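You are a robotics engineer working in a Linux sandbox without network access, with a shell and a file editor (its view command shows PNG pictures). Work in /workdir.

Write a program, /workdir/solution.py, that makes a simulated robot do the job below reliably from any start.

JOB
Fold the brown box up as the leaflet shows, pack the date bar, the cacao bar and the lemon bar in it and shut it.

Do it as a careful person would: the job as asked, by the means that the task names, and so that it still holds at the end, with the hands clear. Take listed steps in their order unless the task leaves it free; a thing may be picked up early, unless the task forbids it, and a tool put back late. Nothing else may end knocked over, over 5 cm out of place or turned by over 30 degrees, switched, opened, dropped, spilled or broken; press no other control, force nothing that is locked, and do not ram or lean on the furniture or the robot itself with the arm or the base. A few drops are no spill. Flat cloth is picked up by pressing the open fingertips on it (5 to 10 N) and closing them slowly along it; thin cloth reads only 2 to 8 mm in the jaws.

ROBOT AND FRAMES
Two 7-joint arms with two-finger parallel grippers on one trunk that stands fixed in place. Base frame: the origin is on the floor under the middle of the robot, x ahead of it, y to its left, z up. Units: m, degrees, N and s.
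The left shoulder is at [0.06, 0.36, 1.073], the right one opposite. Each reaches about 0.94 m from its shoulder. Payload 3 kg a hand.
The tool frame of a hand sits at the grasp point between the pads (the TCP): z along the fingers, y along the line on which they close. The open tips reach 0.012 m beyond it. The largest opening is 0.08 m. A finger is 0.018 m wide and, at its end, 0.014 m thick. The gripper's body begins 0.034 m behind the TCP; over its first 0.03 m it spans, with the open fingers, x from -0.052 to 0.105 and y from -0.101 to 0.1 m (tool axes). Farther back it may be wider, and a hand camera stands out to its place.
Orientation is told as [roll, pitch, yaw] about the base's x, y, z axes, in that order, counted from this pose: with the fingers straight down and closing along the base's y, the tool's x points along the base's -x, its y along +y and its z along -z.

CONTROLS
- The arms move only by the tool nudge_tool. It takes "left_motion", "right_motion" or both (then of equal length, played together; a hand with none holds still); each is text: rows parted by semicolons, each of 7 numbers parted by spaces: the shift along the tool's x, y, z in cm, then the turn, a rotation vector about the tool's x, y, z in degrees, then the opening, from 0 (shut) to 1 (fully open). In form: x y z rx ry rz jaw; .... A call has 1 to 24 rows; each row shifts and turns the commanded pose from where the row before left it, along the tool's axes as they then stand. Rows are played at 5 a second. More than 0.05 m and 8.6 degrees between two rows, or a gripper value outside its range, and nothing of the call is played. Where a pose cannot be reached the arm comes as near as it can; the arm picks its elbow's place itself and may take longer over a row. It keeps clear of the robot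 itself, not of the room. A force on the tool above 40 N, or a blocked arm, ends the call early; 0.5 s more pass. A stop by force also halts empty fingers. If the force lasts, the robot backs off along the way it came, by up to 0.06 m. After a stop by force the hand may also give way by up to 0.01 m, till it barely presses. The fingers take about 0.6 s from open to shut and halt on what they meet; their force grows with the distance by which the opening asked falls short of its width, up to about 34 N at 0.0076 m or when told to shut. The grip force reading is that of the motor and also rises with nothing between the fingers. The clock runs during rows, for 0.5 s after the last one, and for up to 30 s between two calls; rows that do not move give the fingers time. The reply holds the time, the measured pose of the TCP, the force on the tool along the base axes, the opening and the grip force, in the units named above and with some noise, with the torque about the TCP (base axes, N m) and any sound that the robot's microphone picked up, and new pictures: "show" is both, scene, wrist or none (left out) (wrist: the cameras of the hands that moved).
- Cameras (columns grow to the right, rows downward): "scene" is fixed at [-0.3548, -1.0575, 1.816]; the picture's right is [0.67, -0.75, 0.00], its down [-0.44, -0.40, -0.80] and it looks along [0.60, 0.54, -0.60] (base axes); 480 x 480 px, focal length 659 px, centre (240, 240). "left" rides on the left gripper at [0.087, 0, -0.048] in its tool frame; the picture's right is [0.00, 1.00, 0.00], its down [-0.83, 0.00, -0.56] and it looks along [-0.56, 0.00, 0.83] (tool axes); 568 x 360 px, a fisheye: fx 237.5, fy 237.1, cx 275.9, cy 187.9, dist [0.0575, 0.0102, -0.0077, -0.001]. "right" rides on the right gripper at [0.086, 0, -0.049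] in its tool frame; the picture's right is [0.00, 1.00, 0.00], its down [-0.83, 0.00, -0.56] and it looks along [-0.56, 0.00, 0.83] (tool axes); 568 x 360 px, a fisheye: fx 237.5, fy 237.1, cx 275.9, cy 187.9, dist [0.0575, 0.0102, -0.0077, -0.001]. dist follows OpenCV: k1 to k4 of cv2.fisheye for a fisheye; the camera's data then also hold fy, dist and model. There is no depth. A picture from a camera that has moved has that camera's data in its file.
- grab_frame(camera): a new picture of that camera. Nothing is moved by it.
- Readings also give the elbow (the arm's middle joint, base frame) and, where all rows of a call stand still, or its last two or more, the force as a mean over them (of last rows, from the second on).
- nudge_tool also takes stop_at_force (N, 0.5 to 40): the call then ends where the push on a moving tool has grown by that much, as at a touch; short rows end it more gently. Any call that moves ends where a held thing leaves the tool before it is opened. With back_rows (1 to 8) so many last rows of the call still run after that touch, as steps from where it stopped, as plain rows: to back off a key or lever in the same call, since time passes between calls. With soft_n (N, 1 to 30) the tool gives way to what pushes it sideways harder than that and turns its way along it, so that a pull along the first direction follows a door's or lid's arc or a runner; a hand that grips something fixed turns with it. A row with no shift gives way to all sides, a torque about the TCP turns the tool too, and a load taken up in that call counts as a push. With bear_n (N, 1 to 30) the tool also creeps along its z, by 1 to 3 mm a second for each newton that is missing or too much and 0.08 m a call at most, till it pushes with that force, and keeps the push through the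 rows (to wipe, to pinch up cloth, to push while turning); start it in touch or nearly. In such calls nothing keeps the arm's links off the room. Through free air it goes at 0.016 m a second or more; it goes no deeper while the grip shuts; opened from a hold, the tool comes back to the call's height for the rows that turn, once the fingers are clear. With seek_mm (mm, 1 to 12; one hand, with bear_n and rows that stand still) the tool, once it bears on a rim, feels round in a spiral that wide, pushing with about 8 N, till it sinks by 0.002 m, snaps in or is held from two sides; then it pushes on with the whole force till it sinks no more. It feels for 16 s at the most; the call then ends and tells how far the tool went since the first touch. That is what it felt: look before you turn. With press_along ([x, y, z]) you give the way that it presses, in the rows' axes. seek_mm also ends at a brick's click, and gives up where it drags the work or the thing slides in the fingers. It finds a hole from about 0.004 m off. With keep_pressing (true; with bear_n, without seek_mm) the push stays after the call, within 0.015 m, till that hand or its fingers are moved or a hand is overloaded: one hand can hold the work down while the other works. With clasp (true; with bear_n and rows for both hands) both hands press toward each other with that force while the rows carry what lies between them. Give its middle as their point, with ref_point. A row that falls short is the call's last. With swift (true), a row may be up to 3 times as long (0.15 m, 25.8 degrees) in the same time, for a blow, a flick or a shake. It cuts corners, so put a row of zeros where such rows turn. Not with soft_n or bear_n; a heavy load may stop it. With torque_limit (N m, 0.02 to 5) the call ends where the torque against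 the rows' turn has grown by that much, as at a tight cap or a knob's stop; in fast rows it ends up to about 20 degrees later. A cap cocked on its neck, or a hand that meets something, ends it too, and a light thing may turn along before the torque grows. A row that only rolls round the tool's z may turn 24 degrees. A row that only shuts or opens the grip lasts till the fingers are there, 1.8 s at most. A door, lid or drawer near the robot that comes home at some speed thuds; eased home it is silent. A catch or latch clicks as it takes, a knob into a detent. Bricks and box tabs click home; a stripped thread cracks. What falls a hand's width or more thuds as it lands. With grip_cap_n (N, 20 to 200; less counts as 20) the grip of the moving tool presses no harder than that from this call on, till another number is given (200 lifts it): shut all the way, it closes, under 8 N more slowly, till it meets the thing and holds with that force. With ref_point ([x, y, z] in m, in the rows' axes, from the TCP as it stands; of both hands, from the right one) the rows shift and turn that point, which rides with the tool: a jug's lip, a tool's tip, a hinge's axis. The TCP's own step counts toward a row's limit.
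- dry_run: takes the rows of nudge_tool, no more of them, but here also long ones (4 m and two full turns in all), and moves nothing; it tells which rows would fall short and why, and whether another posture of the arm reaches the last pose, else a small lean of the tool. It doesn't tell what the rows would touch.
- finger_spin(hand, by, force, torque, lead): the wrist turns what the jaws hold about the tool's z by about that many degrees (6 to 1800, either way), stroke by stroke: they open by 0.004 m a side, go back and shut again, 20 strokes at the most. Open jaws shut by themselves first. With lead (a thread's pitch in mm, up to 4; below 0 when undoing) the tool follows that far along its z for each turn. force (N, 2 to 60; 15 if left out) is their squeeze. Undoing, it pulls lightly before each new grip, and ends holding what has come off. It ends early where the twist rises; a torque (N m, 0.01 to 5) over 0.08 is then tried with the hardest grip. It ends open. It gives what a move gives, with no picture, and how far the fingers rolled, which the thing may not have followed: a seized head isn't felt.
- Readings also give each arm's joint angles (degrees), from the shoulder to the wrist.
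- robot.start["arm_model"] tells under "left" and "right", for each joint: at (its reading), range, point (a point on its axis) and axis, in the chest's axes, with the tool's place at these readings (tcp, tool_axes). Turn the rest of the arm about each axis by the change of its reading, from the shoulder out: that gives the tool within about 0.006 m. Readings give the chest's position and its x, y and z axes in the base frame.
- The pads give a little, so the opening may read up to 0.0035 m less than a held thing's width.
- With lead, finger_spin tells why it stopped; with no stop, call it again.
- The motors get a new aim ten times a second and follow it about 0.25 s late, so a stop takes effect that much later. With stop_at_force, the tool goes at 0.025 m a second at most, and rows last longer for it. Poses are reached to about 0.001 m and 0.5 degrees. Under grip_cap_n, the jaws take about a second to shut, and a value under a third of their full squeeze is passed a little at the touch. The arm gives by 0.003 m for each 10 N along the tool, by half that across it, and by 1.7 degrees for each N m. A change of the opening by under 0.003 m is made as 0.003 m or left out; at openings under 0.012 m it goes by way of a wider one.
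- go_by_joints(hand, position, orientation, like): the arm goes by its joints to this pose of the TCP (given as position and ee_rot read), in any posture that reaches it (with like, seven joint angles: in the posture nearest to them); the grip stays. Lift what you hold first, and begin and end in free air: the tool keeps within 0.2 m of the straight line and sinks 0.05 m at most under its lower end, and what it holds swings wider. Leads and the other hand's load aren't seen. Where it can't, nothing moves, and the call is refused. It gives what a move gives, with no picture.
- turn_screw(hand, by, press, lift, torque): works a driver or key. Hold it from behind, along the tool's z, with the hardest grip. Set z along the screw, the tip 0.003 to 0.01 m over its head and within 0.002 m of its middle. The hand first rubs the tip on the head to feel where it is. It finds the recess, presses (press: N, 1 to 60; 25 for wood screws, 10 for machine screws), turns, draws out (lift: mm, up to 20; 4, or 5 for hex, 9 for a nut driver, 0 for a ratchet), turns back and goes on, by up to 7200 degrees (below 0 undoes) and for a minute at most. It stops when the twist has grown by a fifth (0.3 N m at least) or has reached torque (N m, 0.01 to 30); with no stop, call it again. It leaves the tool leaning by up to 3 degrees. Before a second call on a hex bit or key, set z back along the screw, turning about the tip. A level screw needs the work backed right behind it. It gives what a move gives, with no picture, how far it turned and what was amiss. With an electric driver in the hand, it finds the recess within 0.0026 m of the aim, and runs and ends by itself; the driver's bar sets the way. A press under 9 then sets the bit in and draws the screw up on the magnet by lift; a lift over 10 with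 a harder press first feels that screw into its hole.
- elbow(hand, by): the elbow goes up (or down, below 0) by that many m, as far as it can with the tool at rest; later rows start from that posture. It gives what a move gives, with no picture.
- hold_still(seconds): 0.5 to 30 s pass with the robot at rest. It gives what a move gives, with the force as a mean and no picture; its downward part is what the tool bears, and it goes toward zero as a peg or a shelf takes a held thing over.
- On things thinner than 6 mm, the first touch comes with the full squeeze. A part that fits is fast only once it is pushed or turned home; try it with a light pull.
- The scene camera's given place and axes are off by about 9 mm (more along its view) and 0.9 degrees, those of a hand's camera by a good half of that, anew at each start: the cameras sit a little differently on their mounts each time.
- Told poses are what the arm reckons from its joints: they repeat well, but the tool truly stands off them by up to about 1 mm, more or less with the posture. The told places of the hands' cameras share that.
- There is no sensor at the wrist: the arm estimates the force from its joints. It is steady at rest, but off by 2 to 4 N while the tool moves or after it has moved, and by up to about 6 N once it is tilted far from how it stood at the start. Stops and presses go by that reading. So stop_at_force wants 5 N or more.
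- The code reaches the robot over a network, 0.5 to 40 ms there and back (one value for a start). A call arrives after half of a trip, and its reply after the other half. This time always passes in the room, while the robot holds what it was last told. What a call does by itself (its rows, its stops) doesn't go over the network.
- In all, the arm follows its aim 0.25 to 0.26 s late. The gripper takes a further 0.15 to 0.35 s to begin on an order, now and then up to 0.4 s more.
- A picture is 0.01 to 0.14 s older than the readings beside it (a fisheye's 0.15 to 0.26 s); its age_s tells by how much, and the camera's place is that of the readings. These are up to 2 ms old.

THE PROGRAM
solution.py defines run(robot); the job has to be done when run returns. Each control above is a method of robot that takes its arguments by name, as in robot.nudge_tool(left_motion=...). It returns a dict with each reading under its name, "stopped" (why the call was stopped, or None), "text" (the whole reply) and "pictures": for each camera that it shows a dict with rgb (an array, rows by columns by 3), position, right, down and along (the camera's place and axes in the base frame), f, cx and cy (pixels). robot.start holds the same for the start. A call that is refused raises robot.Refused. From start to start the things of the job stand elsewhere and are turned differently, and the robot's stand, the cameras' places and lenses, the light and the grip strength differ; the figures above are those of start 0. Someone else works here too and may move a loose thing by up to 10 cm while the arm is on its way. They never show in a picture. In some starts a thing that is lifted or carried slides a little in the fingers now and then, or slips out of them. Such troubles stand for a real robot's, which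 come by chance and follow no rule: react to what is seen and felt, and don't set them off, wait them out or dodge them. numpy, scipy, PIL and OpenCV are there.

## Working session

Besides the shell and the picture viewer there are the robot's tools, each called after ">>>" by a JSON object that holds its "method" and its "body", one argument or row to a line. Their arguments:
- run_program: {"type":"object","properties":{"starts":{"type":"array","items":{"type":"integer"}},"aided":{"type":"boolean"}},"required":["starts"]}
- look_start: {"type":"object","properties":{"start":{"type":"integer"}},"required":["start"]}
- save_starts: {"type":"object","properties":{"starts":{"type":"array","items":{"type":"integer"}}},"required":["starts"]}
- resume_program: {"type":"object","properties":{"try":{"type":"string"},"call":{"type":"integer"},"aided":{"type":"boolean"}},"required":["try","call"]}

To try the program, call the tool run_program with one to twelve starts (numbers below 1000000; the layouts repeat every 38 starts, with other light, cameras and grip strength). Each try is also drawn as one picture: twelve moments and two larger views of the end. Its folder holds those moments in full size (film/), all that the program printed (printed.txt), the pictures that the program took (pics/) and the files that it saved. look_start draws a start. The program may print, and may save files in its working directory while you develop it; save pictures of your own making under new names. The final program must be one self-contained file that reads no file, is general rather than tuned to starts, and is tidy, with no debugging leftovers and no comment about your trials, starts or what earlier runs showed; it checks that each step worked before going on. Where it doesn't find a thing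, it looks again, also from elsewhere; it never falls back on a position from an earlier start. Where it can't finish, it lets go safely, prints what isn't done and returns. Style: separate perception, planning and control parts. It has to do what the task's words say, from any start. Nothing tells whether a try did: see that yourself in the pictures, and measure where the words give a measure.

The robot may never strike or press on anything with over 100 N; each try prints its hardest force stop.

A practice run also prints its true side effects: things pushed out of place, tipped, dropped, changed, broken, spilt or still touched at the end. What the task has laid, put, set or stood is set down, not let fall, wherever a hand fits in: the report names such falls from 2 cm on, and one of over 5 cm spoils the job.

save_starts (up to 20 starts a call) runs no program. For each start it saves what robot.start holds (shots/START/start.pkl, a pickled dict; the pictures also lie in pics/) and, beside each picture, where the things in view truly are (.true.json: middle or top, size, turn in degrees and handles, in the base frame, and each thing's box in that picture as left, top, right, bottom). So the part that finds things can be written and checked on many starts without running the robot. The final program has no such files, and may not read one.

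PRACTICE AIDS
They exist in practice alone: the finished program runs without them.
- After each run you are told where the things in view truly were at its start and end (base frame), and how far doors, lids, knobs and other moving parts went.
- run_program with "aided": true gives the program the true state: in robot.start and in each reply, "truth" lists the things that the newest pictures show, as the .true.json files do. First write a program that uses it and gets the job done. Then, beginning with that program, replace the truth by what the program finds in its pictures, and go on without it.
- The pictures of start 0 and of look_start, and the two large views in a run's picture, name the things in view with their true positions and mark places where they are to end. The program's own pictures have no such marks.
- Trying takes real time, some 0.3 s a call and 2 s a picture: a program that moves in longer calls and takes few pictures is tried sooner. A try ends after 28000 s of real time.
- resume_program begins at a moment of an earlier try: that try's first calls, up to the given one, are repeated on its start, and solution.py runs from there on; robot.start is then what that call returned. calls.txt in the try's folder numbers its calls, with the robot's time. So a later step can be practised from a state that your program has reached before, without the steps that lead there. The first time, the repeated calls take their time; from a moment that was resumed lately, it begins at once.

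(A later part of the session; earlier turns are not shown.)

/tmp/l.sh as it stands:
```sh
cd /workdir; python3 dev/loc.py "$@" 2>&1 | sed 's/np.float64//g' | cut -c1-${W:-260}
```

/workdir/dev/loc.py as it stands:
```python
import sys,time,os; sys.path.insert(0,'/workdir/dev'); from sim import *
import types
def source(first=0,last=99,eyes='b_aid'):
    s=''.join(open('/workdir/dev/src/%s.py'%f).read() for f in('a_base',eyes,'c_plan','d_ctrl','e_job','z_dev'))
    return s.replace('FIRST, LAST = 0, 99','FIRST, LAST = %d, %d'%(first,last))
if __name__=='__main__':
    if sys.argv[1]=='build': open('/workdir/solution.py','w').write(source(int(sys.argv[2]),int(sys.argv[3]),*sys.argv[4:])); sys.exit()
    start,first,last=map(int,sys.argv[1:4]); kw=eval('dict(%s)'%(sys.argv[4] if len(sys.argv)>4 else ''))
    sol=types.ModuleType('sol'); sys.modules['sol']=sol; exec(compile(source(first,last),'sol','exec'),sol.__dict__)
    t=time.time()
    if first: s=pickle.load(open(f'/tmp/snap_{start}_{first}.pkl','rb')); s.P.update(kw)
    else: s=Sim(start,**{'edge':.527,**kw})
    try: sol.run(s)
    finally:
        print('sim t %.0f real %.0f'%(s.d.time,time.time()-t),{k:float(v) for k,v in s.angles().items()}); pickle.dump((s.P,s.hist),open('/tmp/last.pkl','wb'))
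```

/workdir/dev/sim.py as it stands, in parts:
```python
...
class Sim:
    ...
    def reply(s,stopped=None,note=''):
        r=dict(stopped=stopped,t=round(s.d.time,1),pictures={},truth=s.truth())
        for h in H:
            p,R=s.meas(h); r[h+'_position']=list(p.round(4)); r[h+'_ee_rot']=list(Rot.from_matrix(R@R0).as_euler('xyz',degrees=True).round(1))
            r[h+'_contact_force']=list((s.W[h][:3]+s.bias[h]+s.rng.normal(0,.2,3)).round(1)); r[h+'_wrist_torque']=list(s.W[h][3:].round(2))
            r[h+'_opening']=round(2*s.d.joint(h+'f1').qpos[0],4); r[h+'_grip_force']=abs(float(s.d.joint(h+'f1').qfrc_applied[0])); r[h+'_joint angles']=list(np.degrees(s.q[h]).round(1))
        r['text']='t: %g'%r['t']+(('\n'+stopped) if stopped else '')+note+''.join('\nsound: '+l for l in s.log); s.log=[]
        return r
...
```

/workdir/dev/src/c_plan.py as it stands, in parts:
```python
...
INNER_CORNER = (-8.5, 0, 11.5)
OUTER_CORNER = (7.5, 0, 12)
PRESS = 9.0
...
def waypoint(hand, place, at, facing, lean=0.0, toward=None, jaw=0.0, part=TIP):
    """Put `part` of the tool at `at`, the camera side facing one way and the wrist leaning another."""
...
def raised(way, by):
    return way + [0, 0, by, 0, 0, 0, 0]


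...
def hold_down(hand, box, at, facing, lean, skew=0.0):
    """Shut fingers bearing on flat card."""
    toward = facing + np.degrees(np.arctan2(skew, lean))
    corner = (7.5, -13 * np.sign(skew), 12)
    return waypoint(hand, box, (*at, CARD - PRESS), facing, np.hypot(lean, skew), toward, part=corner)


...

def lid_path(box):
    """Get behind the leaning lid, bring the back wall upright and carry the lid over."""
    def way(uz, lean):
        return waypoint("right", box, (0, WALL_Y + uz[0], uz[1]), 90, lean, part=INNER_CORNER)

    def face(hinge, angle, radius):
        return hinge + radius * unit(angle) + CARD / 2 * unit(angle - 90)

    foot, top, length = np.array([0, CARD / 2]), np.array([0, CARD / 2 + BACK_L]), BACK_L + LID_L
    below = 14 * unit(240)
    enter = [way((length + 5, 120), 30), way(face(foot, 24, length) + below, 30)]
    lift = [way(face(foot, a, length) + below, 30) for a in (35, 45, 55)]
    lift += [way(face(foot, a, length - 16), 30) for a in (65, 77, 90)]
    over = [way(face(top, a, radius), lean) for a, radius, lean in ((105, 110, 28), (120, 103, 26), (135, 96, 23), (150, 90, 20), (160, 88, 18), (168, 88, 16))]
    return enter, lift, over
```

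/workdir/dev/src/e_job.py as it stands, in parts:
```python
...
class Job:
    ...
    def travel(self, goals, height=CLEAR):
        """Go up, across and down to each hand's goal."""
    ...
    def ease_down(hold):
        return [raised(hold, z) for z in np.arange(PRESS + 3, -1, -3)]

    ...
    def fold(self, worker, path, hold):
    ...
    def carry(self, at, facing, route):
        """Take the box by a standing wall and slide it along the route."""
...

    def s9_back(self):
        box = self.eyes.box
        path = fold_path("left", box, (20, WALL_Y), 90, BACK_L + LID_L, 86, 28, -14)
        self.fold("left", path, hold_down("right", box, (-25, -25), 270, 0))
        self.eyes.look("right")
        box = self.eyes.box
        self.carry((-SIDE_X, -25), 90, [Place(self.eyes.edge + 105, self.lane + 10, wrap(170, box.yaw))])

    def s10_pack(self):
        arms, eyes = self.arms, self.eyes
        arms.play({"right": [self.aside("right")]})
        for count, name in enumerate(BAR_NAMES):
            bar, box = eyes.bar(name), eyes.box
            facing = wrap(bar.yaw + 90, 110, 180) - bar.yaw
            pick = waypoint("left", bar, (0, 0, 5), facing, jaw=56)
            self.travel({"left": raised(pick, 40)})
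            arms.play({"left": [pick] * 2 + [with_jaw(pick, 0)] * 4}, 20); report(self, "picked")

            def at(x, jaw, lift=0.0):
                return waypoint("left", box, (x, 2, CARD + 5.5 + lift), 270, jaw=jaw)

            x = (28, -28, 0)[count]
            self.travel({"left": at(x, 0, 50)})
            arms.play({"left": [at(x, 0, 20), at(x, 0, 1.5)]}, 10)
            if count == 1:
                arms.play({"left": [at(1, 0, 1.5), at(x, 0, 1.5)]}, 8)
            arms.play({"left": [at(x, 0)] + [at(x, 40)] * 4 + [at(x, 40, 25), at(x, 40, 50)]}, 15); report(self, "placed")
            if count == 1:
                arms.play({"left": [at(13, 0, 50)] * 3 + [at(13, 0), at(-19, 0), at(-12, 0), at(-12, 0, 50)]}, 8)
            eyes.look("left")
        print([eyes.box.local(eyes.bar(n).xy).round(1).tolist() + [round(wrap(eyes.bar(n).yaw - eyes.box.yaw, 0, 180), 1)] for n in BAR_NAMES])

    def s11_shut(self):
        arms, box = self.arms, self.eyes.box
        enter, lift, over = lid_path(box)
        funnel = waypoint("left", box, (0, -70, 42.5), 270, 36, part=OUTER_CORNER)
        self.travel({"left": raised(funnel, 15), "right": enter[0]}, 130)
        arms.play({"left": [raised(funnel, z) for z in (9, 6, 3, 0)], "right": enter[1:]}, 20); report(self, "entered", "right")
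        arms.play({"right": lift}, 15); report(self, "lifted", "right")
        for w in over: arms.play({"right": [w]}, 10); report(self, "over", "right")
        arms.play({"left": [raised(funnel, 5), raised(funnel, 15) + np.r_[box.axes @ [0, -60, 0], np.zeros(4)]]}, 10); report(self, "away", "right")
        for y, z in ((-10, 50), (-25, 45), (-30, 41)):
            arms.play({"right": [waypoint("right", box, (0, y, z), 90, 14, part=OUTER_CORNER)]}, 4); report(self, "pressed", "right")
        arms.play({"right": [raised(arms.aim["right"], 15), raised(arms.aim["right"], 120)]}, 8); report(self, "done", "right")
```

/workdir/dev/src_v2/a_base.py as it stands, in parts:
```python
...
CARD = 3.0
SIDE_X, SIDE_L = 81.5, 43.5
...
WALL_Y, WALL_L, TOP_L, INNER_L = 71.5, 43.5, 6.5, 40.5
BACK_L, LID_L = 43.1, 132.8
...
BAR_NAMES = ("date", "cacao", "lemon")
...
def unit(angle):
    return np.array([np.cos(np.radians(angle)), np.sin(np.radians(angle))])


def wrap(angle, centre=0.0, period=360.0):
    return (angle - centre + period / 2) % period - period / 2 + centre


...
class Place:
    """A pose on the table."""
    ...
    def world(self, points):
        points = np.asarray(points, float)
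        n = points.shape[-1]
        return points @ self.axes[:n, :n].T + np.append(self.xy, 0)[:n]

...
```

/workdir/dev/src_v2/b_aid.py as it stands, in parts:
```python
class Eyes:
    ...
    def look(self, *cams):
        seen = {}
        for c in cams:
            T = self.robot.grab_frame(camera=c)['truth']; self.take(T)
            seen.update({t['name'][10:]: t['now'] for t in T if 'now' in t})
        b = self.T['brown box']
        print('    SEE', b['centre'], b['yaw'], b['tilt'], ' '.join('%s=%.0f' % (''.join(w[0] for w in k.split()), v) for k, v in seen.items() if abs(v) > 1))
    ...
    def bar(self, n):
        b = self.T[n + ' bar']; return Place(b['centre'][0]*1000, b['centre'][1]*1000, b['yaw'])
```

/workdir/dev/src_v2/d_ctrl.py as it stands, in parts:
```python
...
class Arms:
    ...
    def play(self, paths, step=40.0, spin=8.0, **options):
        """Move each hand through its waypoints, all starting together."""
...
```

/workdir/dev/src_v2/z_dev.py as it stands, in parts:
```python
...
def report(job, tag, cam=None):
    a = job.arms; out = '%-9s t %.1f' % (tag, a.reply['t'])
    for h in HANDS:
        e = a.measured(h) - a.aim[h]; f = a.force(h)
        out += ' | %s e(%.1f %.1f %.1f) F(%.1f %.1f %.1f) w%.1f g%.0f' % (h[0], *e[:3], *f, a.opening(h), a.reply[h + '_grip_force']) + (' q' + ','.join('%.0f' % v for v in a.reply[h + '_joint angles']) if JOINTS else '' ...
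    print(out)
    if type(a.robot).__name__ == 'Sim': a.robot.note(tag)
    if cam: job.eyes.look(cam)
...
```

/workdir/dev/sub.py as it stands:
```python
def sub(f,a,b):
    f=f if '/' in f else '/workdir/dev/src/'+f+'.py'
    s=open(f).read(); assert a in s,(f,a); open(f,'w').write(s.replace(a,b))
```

```bash
cd /workdir && python3 - <<'E'
import sys,re; sys.path.insert(0,'dev')
from sub import sub
s=open('dev/src/c_plan.py').read()
a=s.index('def lid_path')
s=s[:a]+'''def lid_face(hinge, angle, radius):
    """A point of the lid's outer face, behind and above the foot of the back wall."""
    return np.array([0, CARD / 2 + hinge]) + radius * unit(angle) + CARD / 2 * unit(angle - 90)


def back_path(box, x, start):
    """Get under the end of the lid and bring it upright together with the back wall."""
    def way(uz):
        return waypoint("right", box, (x, WALL_Y + uz[0], uz[1]), 90, 30, part=INNER_CORNER)

    length, below = BACK_L + LID_L, 14 * unit(240)
    first = lid_face(0, start, length) + below
    enter = [way((length + 14, 75)), way((length + 14, first[1])), way(first)]
    lift = [way(lid_face(0, a, length) + below) for a in np.linspace(start, 55, 6)]
    lift += [way(lid_face(0, a, length - 16)) for a in (65, 77, 90)]
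    leave = [way(lid_face(0, a, length - 16)) for a in (75, 60)] + [way(lid_face(0, a, length) + below) for a in (45, 30, 20)]
    return enter, lift, leave + [way((length + 20, 60))]


def on_lid(box, gape, push=0.0):
    """The right hand on the lid while that stands open by `gape`."""
    lean, radius = (np.interp(gape, [0, 25, 90], v) for v in ([14, 16, 30], [92, 88, 116]))
    part, radius = (INNER_CORNER, radius) if gape > lean else (OUTER_CORNER, radius - 16)
    u, z = lid_face(BACK_L, 180 - gape, radius)
    return waypoint("right", box, (0, WALL_Y + u, z - push), 90, lean, part=part)


def at_flap(box, y, z):
    return waypoint("left", box, (0, y, z), 270, 34, part=INNER_CORNER)


def on_front(box):
    """The left hand bearing on the top of the front wall."""
    return waypoint("left", box, (0, -69, 46.5 - PRESS + 3), 270, 30, part=OUTER_CORNER)


'''
open('dev/src/c_plan.py','w').write(s)
s=open('dev/src/e_job.py').read()
a=s.index('    def s9_back'); b=s.index('    def s10_pack')
s=s[:a]+'''    def s9_back(self):
        arms, eyes = self.arms, self.eyes
        limit = min(eyes.bar(n).world([(x, y) for x in (-17, 17) for y in (-48, 48)])[:, 1].min() for n in BAR_NAMES)
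        self.carry((-SIDE_X, -25), 90, [Place(eyes.edge + 78, min(-145, limit - 115), wrap(163, eyes.box.yaw))])
        box = eyes.box
        enter, lift, leave = back_path(box, 45, -1.5)
        self.fold("right", (enter, lift[:6], lift[6:], leave), hold_down("left", box, (20, -10), 270, 0))
        eyes.look("right")

'''+s[b:]
a=s.index('    def s11_shut')
s=s[:a]+'''    def s11_shut(self):
        arms, box = self.arms, self.eyes.box
        enter, lift, _ = back_path(box, 0, 18)
        hold = on_front(box)
        self.travel({"left": raised(hold, PRESS + 12), "right": enter[0]}, 130)
        arms.play({"left": self.ease_down(hold), "right": enter[1:]}, 10); report(self, "entered", "right")
        arms.play({"right": lift + [on_lid(box, a) for a in (75, 60, 45)]}, 12); report(self, "lifted", "right")
        arms.play({"left": [raised(hold, 10), at_flap(box, -82, 69)]}, 10)
        arms.play({"right": [on_lid(box, a, 1) for a in (33, 22)]}, 8); report(self, "lowered", "right")
        arms.play({"left": [at_flap(box, -57, 69)]}, 6); report(self, "tucked", "right")
        arms.play({"right": [on_lid(box, a, 1) for a in (19, 16, 13, 10)], "left": [at_flap(box, y, z) for y, z in ((-57, 66), (-58, 62), (-59, 58), (-61, 57))]}); report(self, "in", "right")
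        arms.play({"left": [at_flap(box, -75, 60), at_flap(box, -120, 80)]}, 15); report(self, "away", "right")
        for a, push in ((5, 1), (2, 2), (0, 3), (0, 6)):
            arms.play({"right": [on_lid(box, a, push)]}, 3); report(self, "pressed", "right")
        arms.play({"right": [raised(arms.aim["right"], 15), raised(arms.aim["right"], 120)]}, 8); report(self, "done", "right")


'''
open('dev/src/e_job.py','w').write(s)
E
W=210 bash /tmp/l.sh 1 9 11 | sed 's/rs=.*iw=90//'
```

```text
== s9_back
gripped   t 193.6 | l e(0.0 0.0 0.0) F(-0.7 -0.3 0.7) w-1.6 g19 | r e(0.1 -0.0 0.2) F(0.3 0.3 1.4) w3.0 g32
carried   t 196.1 | l e(0.0 0.0 0.0) F(-0.7 -0.2 0.9) w-1.6 g19 | r e(0.5 -0.2 0.3) F(0.5 -0.5 0.1) w3.0 g32
    SEE [(0.6042), (-0.1449), (0.7415)] 163.1 0.0  rlw=90 llw=90 lf=89
entered   t 205.9 | l e(0.5 -0.5 9.2) F(-2.6 2.9 14.4) w-1.5 g19 | r e(-0.4 -0.1 -0.3) F(-0.2 -0.7 0.1) w-1.6 g19
lifted    t 210.6 | l e(0.6 -0.6 9.2) F(-2.1 2.7 14.4) w-1.5 g19 | r e(-0.9 -0.5 -0.8) F(-1.6 -1.2 -1.3) w-1.5 g19
over      t 213.1 | l e(0.7 -0.7 9.2) F(-2.0 2.6 14.8) w-1.5 g19 | r e(-0.9 -1.8 -1.5) F(-1.1 -3.6 -1.3) w-1.6 g19
    SEE [(0.6043), (-0.145), (0.7415)] 163.1 0.0  bw=85 l=6 rlw=89 llw=89 lf=88
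    SEE [(0.6044), (-0.145), (0.7415)] 163.1 0.0  bw=34 rlw=89 llw=89 lf=88
== s10_pack
   -- hand gap (37, 212.9, 'left_wrist', 'right_finger-1') arm gap (56, 212.7, (6, 6), '34,58,11,78,-13,44,-56', '0,5,14,142,58,28,-110') touch {('left_wrist', 'lid_flap'): ((1.7), 213.1)} maxF 14
picked    t 223.0 | l e(0.0 0.3 0.0) F(-0.0 0.2 1.9) w34.0 g34 | r e(-0.1 -0.1 -0.3) F(-0.4 1.1 -0.6) w-1.6 g19
placed    t 230.0 | l e(-0.0 -0.2 0.4) F(0.5 -0.4 -0.3) w40.0 g0 | r e(-0.1 -0.1 -0.3) F(0.0 0.8 -1.1) w-1.6 g19
    SEE [(0.6044), (-0.145), (0.7415)] 163.1 0.0  bw=34 rlw=89 llw=89 lf=88
picked    t 235.1 | l e(0.1 0.3 0.1) F(0.7 0.3 1.1) w34.0 g34 | r e(-0.1 -0.1 -0.3) F(0.1 0.9 -0.8) w-1.6 g19
placed    t 244.2 | l e(-0.1 -0.2 0.3) F(-0.7 0.5 -1.4) w40.0 g0 | r e(-0.1 -0.1 -0.3) F(-0.4 0.8 -1.0) w-1.6 g19
    SEE [(0.6015), (-0.144), (0.7415)] 163.4 0.0  bw=33 rlw=88 llw=88 lf=87
picked    t 257.1 | l e(0.2 0.1 0.1) F(-0.8 -0.2 0.8) w34.0 g34 | r e(-0.1 -0.1 -0.3) F(-0.1 0.9 -0.8) w-1.6 g19
placed    t 265.3 | l e(-0.2 -0.2 0.1) F(-0.2 -0.2 -0.8) w40.0 g0 | r e(-0.1 -0.1 -0.3) F(-0.2 0.7 -0.8) w-1.6 g19
    SEE [(0.6008), (-0.1438), (0.7415)] 163.4 0.0  bw=32 rlw=88 llw=88 lf=87
[[45.1, 2.3, -0.2], [-54.1, 3.1, -0.4], [-3.8, 2.8, -0.2]]
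== s11_shut
   -- hand gap (9,) arm gap (198, 216.1, (6, 4), '34,58,11,78,-13,44,-56', '-11,12,0,146,58,31,-139') touch {} maxF 18
entered   t 270.0 | l e(0.5 -0.3 6.2) F(-1.5 1.3 9.5) w-1.5 g19 | r e(-0.0 -0.1 -0.1) F(0.1 -1.1 -1.1) w-1.6 g19
    SEE [(0.6008), (-0.1438), (0.7415)] 163.4 0.0  bw=32 rlw=88 llw=88 lf=86
lifted    t 277.0 | l e(1.0 -0.1 6.2) F(-1.0 2.1 9.6) w-1.5 g19 | r e(0.3 -3.8 6.0) F(-3.1 -8.2 11.2) w-1.5 g19
    SEE [(0.6009), (-0.1438), (0.7415)] 163.4 0.0  bw=90 l=41 rlw=88 llw=88 lf=85
lowered   t 280.0 | l e(0.0 0.1 -0.1) F(-0.6 -0.4 -0.2) w-1.6 g19 | r e(1.0 0.2 1.3) F(0.2 0.3 2.7) w-1.6 g19
    SEE [(0.6007), (-0.1435), (0.7415)] 163.6 0.0  bw=90 l=68 rlw=87 llw=88 lf=73
tucked    t 281.5 | l e(1.2 1.7 -0.8) F(2.0 2.8 -0.3) w-1.5 g19 | r e(0.6 -0.8 1.9) F(-0.6 -1.5 4.1) w-1.6 g19
    SEE [(0.6006), (-0.1435), (0.7415)] 163.6 0.0  bw=89 l=69 rlw=87 llw=88 lf=99
in        t 282.8 | l e(0.4 1.1 -0.9) F(0.3 0.7 -0.2) w-1.5 g19 | r e(0.5 -1.6 2.1) F(-0.2 -2.4 4.7) w-1.6 g19
    SEE [(0.6008), (-0.1433), (0.7415)] 163.5 0.0  bw=90 l=79 rlw=87 llw=88 lf=96
away      t 284.3 | l e(-0.0 -0.0 -0.1) F(-0.6 -0.9 -0.6) w-1.6 g19 | r e(0.6 -0.9 1.2) F(0.2 -0.8 2.9) w-1.6 g19
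    SEE [(0.6008), (-0.143), (0.7415)] 163.5 0.0  bw=90 l=80 rlw=87 llw=88 lf=96
pressed   t 285.4 | l e(0.1 0.1 -0.1) F(-0.9 -0.3 -0.7) w-1.6 g19 | r e(0.5 -0.8 1.6) F(0.3 -2.0 3.6) w-1.6 g19
    SEE [(0.6009), (-0.1424), (0.7415)] 163.4 0.0  bw=90 l=84 rlw=88 llw=88 lf=93
pressed   t 286.3 | l e(0.1 0.1 -0.1) F(-0.8 -0.7 -0.7) w-1.6 g19 | r e(0.6 -0.9 1.5) F(0.4 -1.4 4.1) w-1.6 g19
    SEE [(0.601), (-0.1423), (0.7415)] 163.4 0.0  bw=90 l=88 rlw=88 llw=88 lf=90
pressed   t 287.2 | l e(0.1 0.1 -0.1) F(-0.8 -0.3 -0.7) w-1.6 g19 | r e(0.6 -1.0 2.0) F(-0.5 -1.9 4.5) w-1.6 g19
    SEE [(0.601), (-0.1423), (0.7415)] 163.4 0.0  bw=90 l=91 rlw=88 llw=88 lf=90
pressed   t 287.9 | l e(0.1 0.1 -0.1) F(-0.9 -0.6 -0.9) w-1.6 g19 | r e(0.6 -0.9 2.9) F(-0.5 -1.3 5.4) w-1.5 g19
    SEE [(0.601), (-0.1423), (0.7415)] 163.4 0.0  bw=90 l=92 rlw=88 llw=88 lf=90
done      t 291.6 | l e(0.1 0.1 -0.1) F(-1.0 -0.3 -0.6) w-1.6 g19 | r e(0.2 -0.0 -0.4) F(0.1 0.8 -0.5) w-1.6 g19
    SEE [(0.601), (-0.1423), (0.7415)] 163.4 0.0  bw=26 l=33 rlw=88 llw=88 lf=90
   -- hand gap (12, 282.5, 'left_block', 'right_block') arm gap (61, 282.3, (5, 4), '12,50,23,93,27,35,-100', '19,28,2,123,29,20,-78') touch {('left_block', 'lid_flap'): ((7.7), 276.9)} maxF 12
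sim t 292 real 17 {'right side': 89.1, 'left side': 89.1, 'right front ear': 89.8, 'left front ear': 89.8, 'right back ear': 88.8, 'left back ear': 88.8, 'front wall': 89.6, 'wall top': 90.1, 'inner wall': 90.2
```

```bash
cd /workdir && python3 - <<'E'
import sys,re; sys.path.insert(0,'dev')
from sub import sub
sub('e_job','hold_down("left", box, (20, -10), 270, 0)','hold_down("left", box, (20, -35), 270, 0)')
sub('e_job','for a in (75, 60, 45)]}, 12)','for a in (75, 60)]}, 12)')
sub('e_job','for a in (33, 22)]}, 8)','for a in (45, 33, 22)]}, 8)')
sub('e_job','at_flap(box, -82, 69)]}, 10)','at_flap(box, -88, 69)]}, 10)')
sub('c_plan','270, 30, part=OUTER_CORNER)','270, 34, part=OUTER_CORNER)')
sub('e_job','''            eyes.look("left")
        print([eyes''','''            eyes.look("left")
            print([eyes''')
E
W=210 bash /tmp/l.sh 1 0 11 | sed 's/rs=.*iw=90//' | grep -E 'gap|==|LIM|stop|^\[|sim t';  W=210 bash /tmp/l.sh 11 0 11 | sed 's/rs=.*iw=90//' | grep -E 'gap|==|LIM|stop|^\[|sim t'
```

```text
== s0_drag
== s1_side
   -- hand gap (9,) arm gap (160, 2.5, (6, 4), '18,6,11,130,-1,43,-59', '14,29,1,115,-1,34,16') touch {} maxF 10
== s2_side
   -- hand gap (30, 19.7, 'left_body', 'right_body') arm gap (48, 19.7, (6, 5), '58,50,-13,96,-34,17,79', '-8,43,17,109,4,32,-110') touch {} maxF 15
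== s3_ears
   -- hand gap (58, 41.1, 'left_block', 'right_block') arm gap (53, 40.9, (6, 4), '27,43,21,113,32,9,-80', '3,33,10,129,0,15,-77') touch {} maxF 16
== s4_front
   -- hand gap (49, 70.5, 'left_body', 'right_body') arm gap (82, 42.9, (6, 4), '21,31,24,122,33,13,-82', '2,29,11,130,1,18,-77') touch {} maxF 15
== s5_roll
   -- hand gap (9,) arm gap (119, 102.1, (6, 5), '84,42,-27,118,11,-8,57', '-11,34,16,120,14,38,-191') touch {} maxF 4
== s6_turn
   -- hand gap (16, 131.1, 'left_body', 'right_wrist') arm gap (62, 131.1, (5, 4), '37,60,-2,69,35,46,-2', '10,41,-2,106,26,29,-88') touch {} maxF 12
== s7_flap
   -- hand gap (9,) arm gap (169, 143.5, (6, 4), '38,16,-6,118,2,45,-40', '12,26,-5,115,3,38,-74') touch {} maxF 3
== s8_wings
   -- hand gap (25, 163.7, 'left_body', 'right_block') arm gap (43, 163.5, (6, 5), '68,49,-17,107,-8,0,68', '-6,34,17,126,18,31,-188') touch {} maxF 16
== s9_back
   -- hand gap (32, 176.1, 'left_block', 'right_block') arm gap (40, 175.9, (6, 4), '13,55,33,105,-26,11,-35', '5,31,8,132,36,15,-111') touch {} maxF 18
== s10_pack
   -- hand gap (9,) arm gap (81, 212.9, (6, 6), '32,56,11,82,-13,42,-57', '0,5,14,142,58,28,-110') touch {} maxF 14
[[28.0, 2.5, -0.0], [-7.0, -288.6, 10.9], [-111.6, -332.9, -76.1]]
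[[45.0, 2.5, -0.4], [-53.6, 2.8, -0.4], [-116.2, -332.3, -76.4]]
[[45.3, 2.4, -0.3], [-53.8, 2.7, -0.4], [-4.0, 2.8, -0.2]]
== s11_shut
   -- hand gap (9,) arm gap (211, 225.1, (6, 4), '37,47,8,84,-8,49,-58', '-9,-1,-7,139,0,41,-106') touch {} maxF 18
   -- hand gap (12, 283.3, 'left_block', 'right_block') arm gap (60, 283.3, (5, 4), '13,50,22,93,28,35,-101', '19,28,2,123,29,20,-78') touch {} maxF 9
sim t 293 real 49 {'right side': 89.1, 'left side': 89.1, 'right front ear': 89.8, 'left front ear': 89.8, 'right back ear': 88.8, 'left back ear': 88.8, 'front wall': 89.6, 'wall top': 90.1, 'inner wall': 90.2
== s0_drag
== s1_side
   -- hand gap (9,) arm gap (129, 2.5, (6, 4), '17,6,11,130,-1,43,-59', '16,45,3,87,-2,47,20') touch {} maxF 9
== s2_side
   -- hand gap (44, 23.5, 'left_body', 'right_body') arm gap (11, 26.5, (6, 4), '40,25,2,115,-26,32,33', '5,26,10,122,-3,32,-89') touch {} maxF 16
  > stopped in row 10 (right hand): force 41 N; the commanded pose is now the measured one
  > right hand NEAR LIMIT: row 11 short by 0.004 m 0.2 deg q [  12.   81.    4.   22.   -3.  100. -134.]
  > right hand NEAR LIMIT: row 1 short by 0.057 m 7.3 deg q [  11.   86.    1.   19.   -1.   98. -180.]
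  > right hand NEAR LIMIT: row 1 short by 0.050 m 6.3 deg q [  11.   88.    0.   19.   -0.   96. -180.]
  > right hand NEAR LIMIT: row 1 short by 0.029 m 3.4 deg q [  11.   85.    0.   19.    0.  102. -180.]
  > right hand NEAR LIMIT: row 2 short by 0.006 m 0.3 deg q [  11.   83.    0.   22.    0.  101. -180.]
== s3_ears
   -- hand gap (0, 37.5, 'left_block', 'right_body') arm gap (-75, 44.3, (6, 4), '46,66,-3,61,-1,48,56', '10,88,0,19,0,95,-179') touch {('left_block', 'right_body'): ((20.9), 37.7), ('left_wrist', 'right_body')
  > right hand NEAR LIMIT: row 1 short by 0.020 m 2.0 deg q [  11.   81.    0.   22.    0.  102. -180.]
  > right hand NEAR LIMIT: row 1 short by 0.007 m 0.4 deg q [ 8. 80. -1. 22.  1. 91. -7.]
  > right hand NEAR LIMIT: row 2 short by 0.002 m 0.3 deg q [ 6. 93. -2.  8.  2. 87. 86.]
  > right hand NEAR LIMIT: row 1 short by 0.018 m 2.5 deg q [ 13.  93. -34.   8.  34.  97.  88.]
  > right hand NEAR LIMIT: row 1 short by 0.018 m 2.5 deg q [ 13.  93. -34.   8.  34.  97.  88.]
  > right hand NEAR LIMIT: row 1 short by 0.014 m 2.0 deg q [ 11.  90. -60.   8.  59. 102.  84.]
  > right hand NEAR LIMIT: row 2 short by 0.001 m 0.2 deg q [ 10.  93. -52.   6.  63. 103.  85.]
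  > right hand NEAR LIMIT: row 1 short by 0.004 m 0.6 deg q [ 10.  95. -55.   6.  66. 101.  85.]
  > right hand NEAR LIMIT: row 4 short by 0.002 m 0.1 deg q [ 30.  81. -45.  29.  49.  88.  89.]
  > left hand NEAR LIMIT: row 1 short by 0.012 m 0.9 deg q [  57.   82.   -8.   22.  -14.   80. -201.]
  > left hand NEAR LIMIT: row 1 short by 0.017 m 1.4 deg q [  59.   84.  -18.   22.   -3.   78. -202.]
  > right hand NEAR LIMIT: row 1 short by 0.017 m 1.5 deg q [ 21.  78.   1.  34.   0.  73. 101.]
  > left hand NEAR LIMIT: row 1 short by 0.023 m 2.1 deg q [  59.   87.  -21.   22.   -0.   74. -202.]
  > left hand NEAR LIMIT: row 1 short by 0.016 m 1.3 deg q [  60.   83.  -21.   22.   -0.   79. -203.]
  > left hand NEAR LIMIT: row 1 short by 0.030 m 2.8 deg q [  59.   82.   -7.   22.    2.   72. -202.]
  > left hand NEAR LIMIT: row 1 short by 0.044 m 4.4 deg q [  58.   84.   -6.   22.    0.   70. -202.]
  > left hand NEAR LIMIT: row 1 short by 0.047 m 5.4 deg q [  58.   80.   -6.   33.   -0.   61. -202.]
  > left hand NEAR LIMIT: row 1 short by 0.018 m 1.3 deg q [  57.   80.  -13.   33.   -0.   62. -204.]
  > left hand NEAR LIMIT: row 1 short by 0.018 m 1.3 deg q [  57.   80.  -13.   33.   -0.   62. -204.]
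== s4_front
   -- hand gap (33, 53.3, 'left_body', 'right_body') arm gap (-93, 82.9, (6, 3), '46,52,6,75,-27,53,-192', '20,87,-52,13,58,96,89') touch {} maxF 13
  > left hand NEAR LIMIT: row 1 short by 0.043 m 4.2 deg q [  59.   77.  -13.   33.   -0.   62. -203.]
  > left hand NEAR LIMIT: row 1 short by 0.187 m 23.6 deg q [  60.   77.  -14.   33.  -19.   68. -205.]
  > stopped in row 20 (left hand): force 101 N; the commanded pose is now the measured one
  > left hand NEAR LIMIT: row 1 short by 0.327 m 72.0 deg q [  78.   76.  -45.   62. -164.  -14. -205.]
  > left hand NEAR LIMIT: row 1 short by 0.005 m 2.5 deg q [  98.   99.  -71.   65. -164.   25. -207.]
  > left hand NEAR LIMIT: row 1 short by 0.263 m 111.8 deg q [  48.   99. -117.   22. -164.   98. -209.]
  > left hand NEAR LIMIT: row 1 short by 0.288 m 112.5 deg q [  47.   99. -117.   22. -164.  102. -209.]
  > left hand NEAR LIMIT: row 1 short by 0.182 m 113.2 deg q [  43.   99. -117.   14. -164.   98. -209.]
  > left hand NEAR LIMIT: row 1 short by 0.163 m 113.6 deg q [  41.   99. -117.   12. -164.   97. -209.]
== s5_roll
   -- hand gap (28, 129.1, 'left_body', 'right_body') arm gap (-100, 128.3, (6, 5), '40,99,-116,10,-164,94,-208', '22,85,-8,20,0,94,99') touch {('left_body', 'table'): ((94.5), 117.3)} maxF 125
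  > stopped in row 13 (left hand): force 41 N; the commanded pose is now the measured one
  > left hand NEAR LIMIT: row 1 short by 0.173 m 113.9 deg q [  45.   99. -117.   12. -164.   90. -209.]
  > right hand NEAR LIMIT: row 1 short by 0.001 m 0.1 deg q [ 23.  81.  -9.  29.  -0.  89. 100.]
  > stopped in row 10 (right hand): force 40 N; the commanded pose is now the measured one
  > left hand NEAR LIMIT: row 1 short by 0.008 m 0.9 deg q [  45.   99. -117.    6. -164.   23. -203.]
  > left hand NEAR LIMIT: row 1 short by 0.057 m 19.4 deg q [  21.   98. -164.    6. -164.   93.    1.]
  > left hand NEAR LIMIT: row 1 short by 0.062 m 22.5 deg q [  21.   99. -164.    6. -164.   93.    4.]
  > left hand NEAR LIMIT: row 1 short by 0.112 m 39.3 deg q [  20.   99. -164.    6. -164.   94.    3.]
  > left hand NEAR LIMIT: row 1 short by 0.096 m 23.6 deg q [  29.   99. -164.    6. -164.   89.    8.]
  > left hand NEAR LIMIT: row 1 short by 0.096 m 23.6 deg q [  30.   99. -164.    6. -164.   88.    9.]
  > stopped in row 2 (left hand): force 40 N; the commanded pose is now the measured one
  > left hand NEAR LIMIT: row 1 short by 0.098 m 23.9 deg q [  31.   99. -164.    6. -164.   88.    9.]
  > stopped in row 4 (left hand): force 41 N; the commanded pose is now the measured one
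  > left hand NEAR LIMIT: row 1 short by 0.004 m 0.8 deg q [  29.   99. -164.    6. -164.   88.    4.]
  > left hand NEAR LIMIT: row 1 short by 0.000 m 0.9 deg q [  29.   99. -164.    6. -164.   87.    3.]
  > left hand NEAR LIMIT: row 1 short by 0.047 m 12.0 deg q [  33.   99. -164.    6. -164.   86.   15.]
  > left hand NEAR LIMIT: row 1 short by 0.047 m 17.1 deg q [  33.   99. -164.    6. -164.   87.   15.]
  > left hand NEAR LIMIT: row 1 short by 0.048 m 25.4 deg q [  34.   99. -164.    6. -164.   89.   17.]
  > left hand NEAR LIMIT: row 1 short by 0.050 m 31.7 deg q [  34.   99. -164.    6. -164.   90.   18.]
  > left hand NEAR LIMIT: row 1 short by 0.050 m 31.8 deg q [  33.   99. -164.    6. -164.   91.   17.]
== s6_turn
   -- hand gap (0, 131.9, 'left_body', 'right_wrist') arm gap (-104, 136.5, (5, 5), '43,99,-116,6,-164,20,-209', '28,49,-6,90,-11,38,85') touch {('left_body', 'right_wrist'): ((36.1), 133.5), ('left_wrist', 'ri
  > left hand NEAR LIMIT: row 1 short by 0.022 m 31.9 deg q [  32.   95. -164.    6. -164.   96.   15.]
  > left hand NEAR LIMIT: row 1 short by 0.174 m 41.6 deg q [  22.   83. -164.    6. -164.  130.  -53.]
== s7_flap
   -- hand gap (9,) arm gap (162, 178.5, (6, 6), '23,83,-163,6,-164,128,-48', '-11,26,26,125,-22,32,-62') touch {} maxF 4
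  > left hand NEAR LIMIT: row 1 short by 0.338 m 64.2 deg q [   9.   96. -164.    6. -164.  101.  -89.]
  > left hand NEAR LIMIT: row 1 short by 0.213 m 30.4 deg q [   4.   99. -164.    6. -164.   92.  -98.]
  > left hand NEAR LIMIT: row 1 short by 0.257 m 38.6 deg q [  17.   99. -164.    6. -164.  100.  -68.]
  > left hand NEAR LIMIT: row 1 short by 0.261 m 37.5 deg q [  17.   99. -164.    6. -164.   99.  -68.]
  > left hand NEAR LIMIT: row 1 short by 0.244 m 37.5 deg q [  20.   99. -164.    6. -164.   98.  -65.]
  > left hand NEAR LIMIT: row 1 short by 0.225 m 37.9 deg q [  23.   99. -164.    6. -164.   96.  -60.]
== s8_wings
   -- hand gap (0, 197.1, 'left_finger-1', 'right_body') arm gap (97, 197.7, (6, 6), '23,98,-163,6,-164,95,-59', '20,45,7,113,-7,0,-63') touch {('left_finger-1', 'right_body'): ((26.5), 198.7)} maxF 17
  > left hand NEAR LIMIT: row 1 short by 0.233 m 40.3 deg q [  21.   99. -164.    6. -164.  100.  -60.]
  > left hand NEAR LIMIT: row 1 short by 0.074 m 37.2 deg q [  21.   99. -164.    6. -164.  107. -135.]
  > left hand NEAR LIMIT: row 1 short by 0.034 m 52.1 deg q [  17.   98. -164.    6. -164.  106. -147.]
  > left hand NEAR LIMIT: row 1 short by 0.047 m 52.5 deg q [  16.   99. -164.    6. -164.  105. -149.]
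  > left hand NEAR LIMIT: row 1 short by 0.046 m 52.2 deg q [  18.   99. -164.    6. -164.  108. -145.]
  > left hand NEAR LIMIT: row 1 short by 0.081 m 55.3 deg q [  18.   99. -164.    6. -164.  109. -146.]
  > left hand NEAR LIMIT: row 1 short by 0.052 m 54.3 deg q [  19.   95. -164.    6. -164.  110. -144.]
  > left hand NEAR LIMIT: row 1 short by 0.087 m 63.4 deg q [  24.   99. -164.    6. -164.  101. -148.]
  > stopped in row 9 (right hand): force 40 N; the commanded pose is now the measured one
  > left hand NEAR LIMIT: row 1 short by 0.112 m 84.0 deg q [  20.   99. -164.    6. -164.   92. -159.]
== s9_back
   -- hand gap (-58, 200.9, 'left_body', 'right_finger1') arm gap (66, 213.3, (3, 6), '24,98,-163,6,-164,101,-147', '70,32,-31,129,6,2,35') touch {} maxF 43
  > left hand NEAR LIMIT: row 1 short by 0.008 m 1.6 deg q [  18.   98. -164.    6. -164.   91. -161.]
  > left hand NEAR LIMIT: row 1 short by 0.176 m 42.1 deg q [  20.   84. -164.    6. -164.  129.  -57.]
  > stopped in row 12 (right hand): force 45 N; the commanded pose is now the measured one
  > left hand NEAR LIMIT: row 1 short by 0.347 m 69.3 deg q [  12.   98. -164.    6. -164.  100.  -82.]
  > stopped in row 3 (right hand): force 46 N; the commanded pose is now the measured one
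  > left hand NEAR LIMIT: row 1 short by 0.014 m 1.0 deg q [  20.   99. -164.    6. -164.   86.   -0.]
  > stopped in row 4 (right hand): force 42 N; the commanded pose is now the measured one
  > left hand NEAR LIMIT: row 1 short by 0.016 m 0.3 deg q [  21.   99. -164.    6. -164.   86.   12.]
  > stopped in row 6 (right hand): force 40 N; the commanded pose is now the measured one
  > stopped in row 3 (right hand): force 45 N; the commanded pose is now the measured one
  > stopped in row 3 (right hand): force 47 N; the commanded pose is now the measured one
== s10_pack
   -- hand gap (0, 237.9, 'left_body', 'right_block') arm gap (-71, 242.7, (5, 6), '22,98,-164,6,-164,85,22', '44,56,-15,66,-7,71,89') touch {('left_body', 'right_block'): ((38.1), 238.5), ('left_stalk', 'right
  > left hand NEAR LIMIT: row 1 short by 0.007 m 0.3 deg q [  20.   99. -163.    6. -164.   85.   19.]
  > left hand NEAR LIMIT: row 1 short by 0.010 m 36.0 deg q [   9.   99. -163.    6. -164.   84. -118.]
  > left hand NEAR LIMIT: row 1 short by 0.045 m 65.6 deg q [   6.   99. -163.    6. -164.   86. -127.]
  > left hand NEAR LIMIT: row 1 short by 0.073 m 66.0 deg q [   7.   99. -163.    6. -164.   73. -124.]
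  > left hand NEAR LIMIT: row 1 short by 0.138 m 62.1 deg q [  27.   99. -163.    6. -164.   99.   81.]
  > left hand NEAR LIMIT: row 1 short by 0.181 m 68.1 deg q [  29.   99. -163.    6. -164.   94.  111.]
  > left hand NEAR LIMIT: row 1 short by 0.256 m 98.2 deg q [  29.   99. -163.    6. -164.   86.  111.]
  > left hand NEAR LIMIT: row 1 short by 0.271 m 97.9 deg q [  27.   99. -163.    6. -164.   87.  111.]
[[207.7, 312.8, -36.9], [-6.3, 404.4, 61.1], [220.2, 435.2, 75.1]]
  > left hand NEAR LIMIT: row 1 short by 0.251 m 98.3 deg q [  30.   99. -163.    6. -164.   85.  111.]
  > left hand NEAR LIMIT: row 1 short by 0.169 m 73.3 deg q [  43.   99. -163.   24. -164.  162.   81.]
  > left hand NEAR LIMIT: row 1 short by 0.063 m 39.5 deg q [  21.   99. -163.   23. -164.   46. -102.]
  > left hand NEAR LIMIT: row 1 short by 0.067 m 39.5 deg q [  21.   99. -163.   23. -164.   45. -103.]
  > left hand NEAR LIMIT: row 1 short by 0.190 m 60.4 deg q [  36.   99. -163.   23. -164.   85.   51.]
  > left hand NEAR LIMIT: row 1 short by 0.316 m 87.4 deg q [  27.   99. -163.   23. -164.  102.  118.]
  > left hand NEAR LIMIT: row 1 short by 0.338 m 86.3 deg q [  25.   99. -163.   23. -164.  103.  118.]
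  > left hand NEAR LIMIT: row 1 short by 0.340 m 86.4 deg q [  25.   99. -163.   23. -164.  103.  118.]
  > left hand NEAR LIMIT: row 1 short by 0.311 m 87.4 deg q [  27.   99. -163.   23. -164.  102.  118.]
  > left hand NEAR LIMIT: row 1 short by 0.312 m 86.6 deg q [  26.   99. -163.   23. -164.  102.  118.]
[[207.7, 312.8, -36.9], [-6.3, 404.4, 61.1], [220.2, 435.2, 75.1]]
  > left hand NEAR LIMIT: row 1 short by 0.297 m 87.2 deg q [  27.   99. -163.   23. -164.  101.  118.]
  > stopped in row 12 (left hand): force 57 N; the commanded pose is now the measured one
  > left hand NEAR LIMIT: row 1 short by 0.229 m 88.7 deg q [  23.   91. -163.   23. -164.  163.   91.]
  > left hand NEAR LIMIT: row 1 short by 0.011 m 3.8 deg q [  10.   91. -163.   12. -164.   54.  -59.]
  > left hand NEAR LIMIT: row 1 short by 0.053 m 32.7 deg q [   0.   99. -163.    6. -164.   89.  -13.]
  > left hand NEAR LIMIT: row 1 short by 0.035 m 40.3 deg q [  34.   99. -163.    6. -164.   83.  107.]
  > left hand NEAR LIMIT: row 1 short by 0.072 m 72.9 deg q [  32.   99. -163.    6. -164.   84.  107.]
  > left hand NEAR LIMIT: row 1 short by 0.093 m 72.5 deg q [  31.   99. -163.    6. -164.   86.  107.]
[[207.7, 312.8, -36.9], [-6.3, 404.4, 61.1], [220.2, 435.2, 75.1]]
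== s11_shut
   -- hand gap (0, 245.7, 'left_cam', 'right_body') arm gap (-27, 245.7, (5, 6), '22,98,-164,6,-164,85,22', '47,45,-18,80,-11,69,101') touch {} maxF 112
  > stopped in row 14 (right hand): force 42 N; the commanded pose is now the measured one
  > left hand NEAR LIMIT: row 1 short by 0.067 m 73.2 deg q [  33.   99. -163.    6. -164.   83.  107.]
  > stopped in row 2 (right hand): force 54 N; the commanded pose is now the measured one
  > left hand NEAR LIMIT: row 1 short by 0.009 m 2.2 deg q [  34.   99. -163.    6. -164.   91.  104.]
  > stopped in row 3 (right hand): force 43 N; the commanded pose is now the measured one
  > left hand NEAR LIMIT: row 1 short by 0.015 m 1.2 deg q [  33.   99. -163.    6. -164.   93.  103.]
  > stopped in row 5 (right hand): force 41 N; the commanded pose is now the measured one
  > stopped in row 2 (left hand): force 44 N; the commanded pose is now the measured one
  > left hand NEAR LIMIT: row 1 short by 0.015 m 1.4 deg q [  33.   99. -163.    6. -164.   93.  105.]
  > stopped in row 4 (right hand): force 41 N; the commanded pose is now the measured one
  > stopped in row 4 (left hand): force 41 N; the commanded pose is now the measured one
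  > left hand NEAR LIMIT: row 1 short by 0.015 m 0.4 deg q [  32.   99. -164.    6. -164.   94.  104.]
  > stopped in row 1 (right hand): force 45 N; the commanded pose is now the measured one
  > left hand NEAR LIMIT: row 1 short by 0.017 m 2.6 deg q [  32.   99. -164.    6. -164.   94.  106.]
  > stopped in row 4 (left hand): force 44 N; the commanded pose is now the measured one
  > left hand NEAR LIMIT: row 1 short by 0.022 m 1.9 deg q [  31.   99. -164.    6. -164.   94.  106.]
  > stopped in row 8 (right hand): force 41 N; the commanded pose is now the measured one
  > stopped in row 8 (right hand): force 41 N; the commanded pose is now the measured one
  > stopped in row 15 (right hand): force 40 N; the commanded pose is now the measured one
  > stopped in row 8 (right hand): force 41 N; the commanded pose is now the measured one
   -- hand gap (0, 322.3, 'left_body', 'right_body') arm gap (-31, 326.1, (5, 6), '34,99,-163,6,-164,92,109', '32,23,-4,115,-23,54,74') touch {('left_body', 'right_body'): ((50.8), 323.5), ('left_wrist', 'right
sim t 346 real 51 {'right side': 0.0, 'left side': 5.9, 'right front ear': 0.1, 'left front ear': -0.0, 'right back ear': 0.1, 'left back ear': -0.0, 'front wall': 0.0, 'wall top': 0.0, 'inner wall': -0.0, 'bac
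```

```bash
cd /workdir && python3 - <<'E'
import sys,re; sys.path.insert(0,'dev')
from sub import sub
sub('z_dev','''print('  >',ln[:300])
''','''print('  >',ln[:300])
    if type(arms.robot).__name__ == 'Sim' and arms.reply['stopped'] and not arms.robot.P.get('goon'): raise SystemExit
''')
E
python3 dev/loc.py build 0 99
```

```text
(no output)
```

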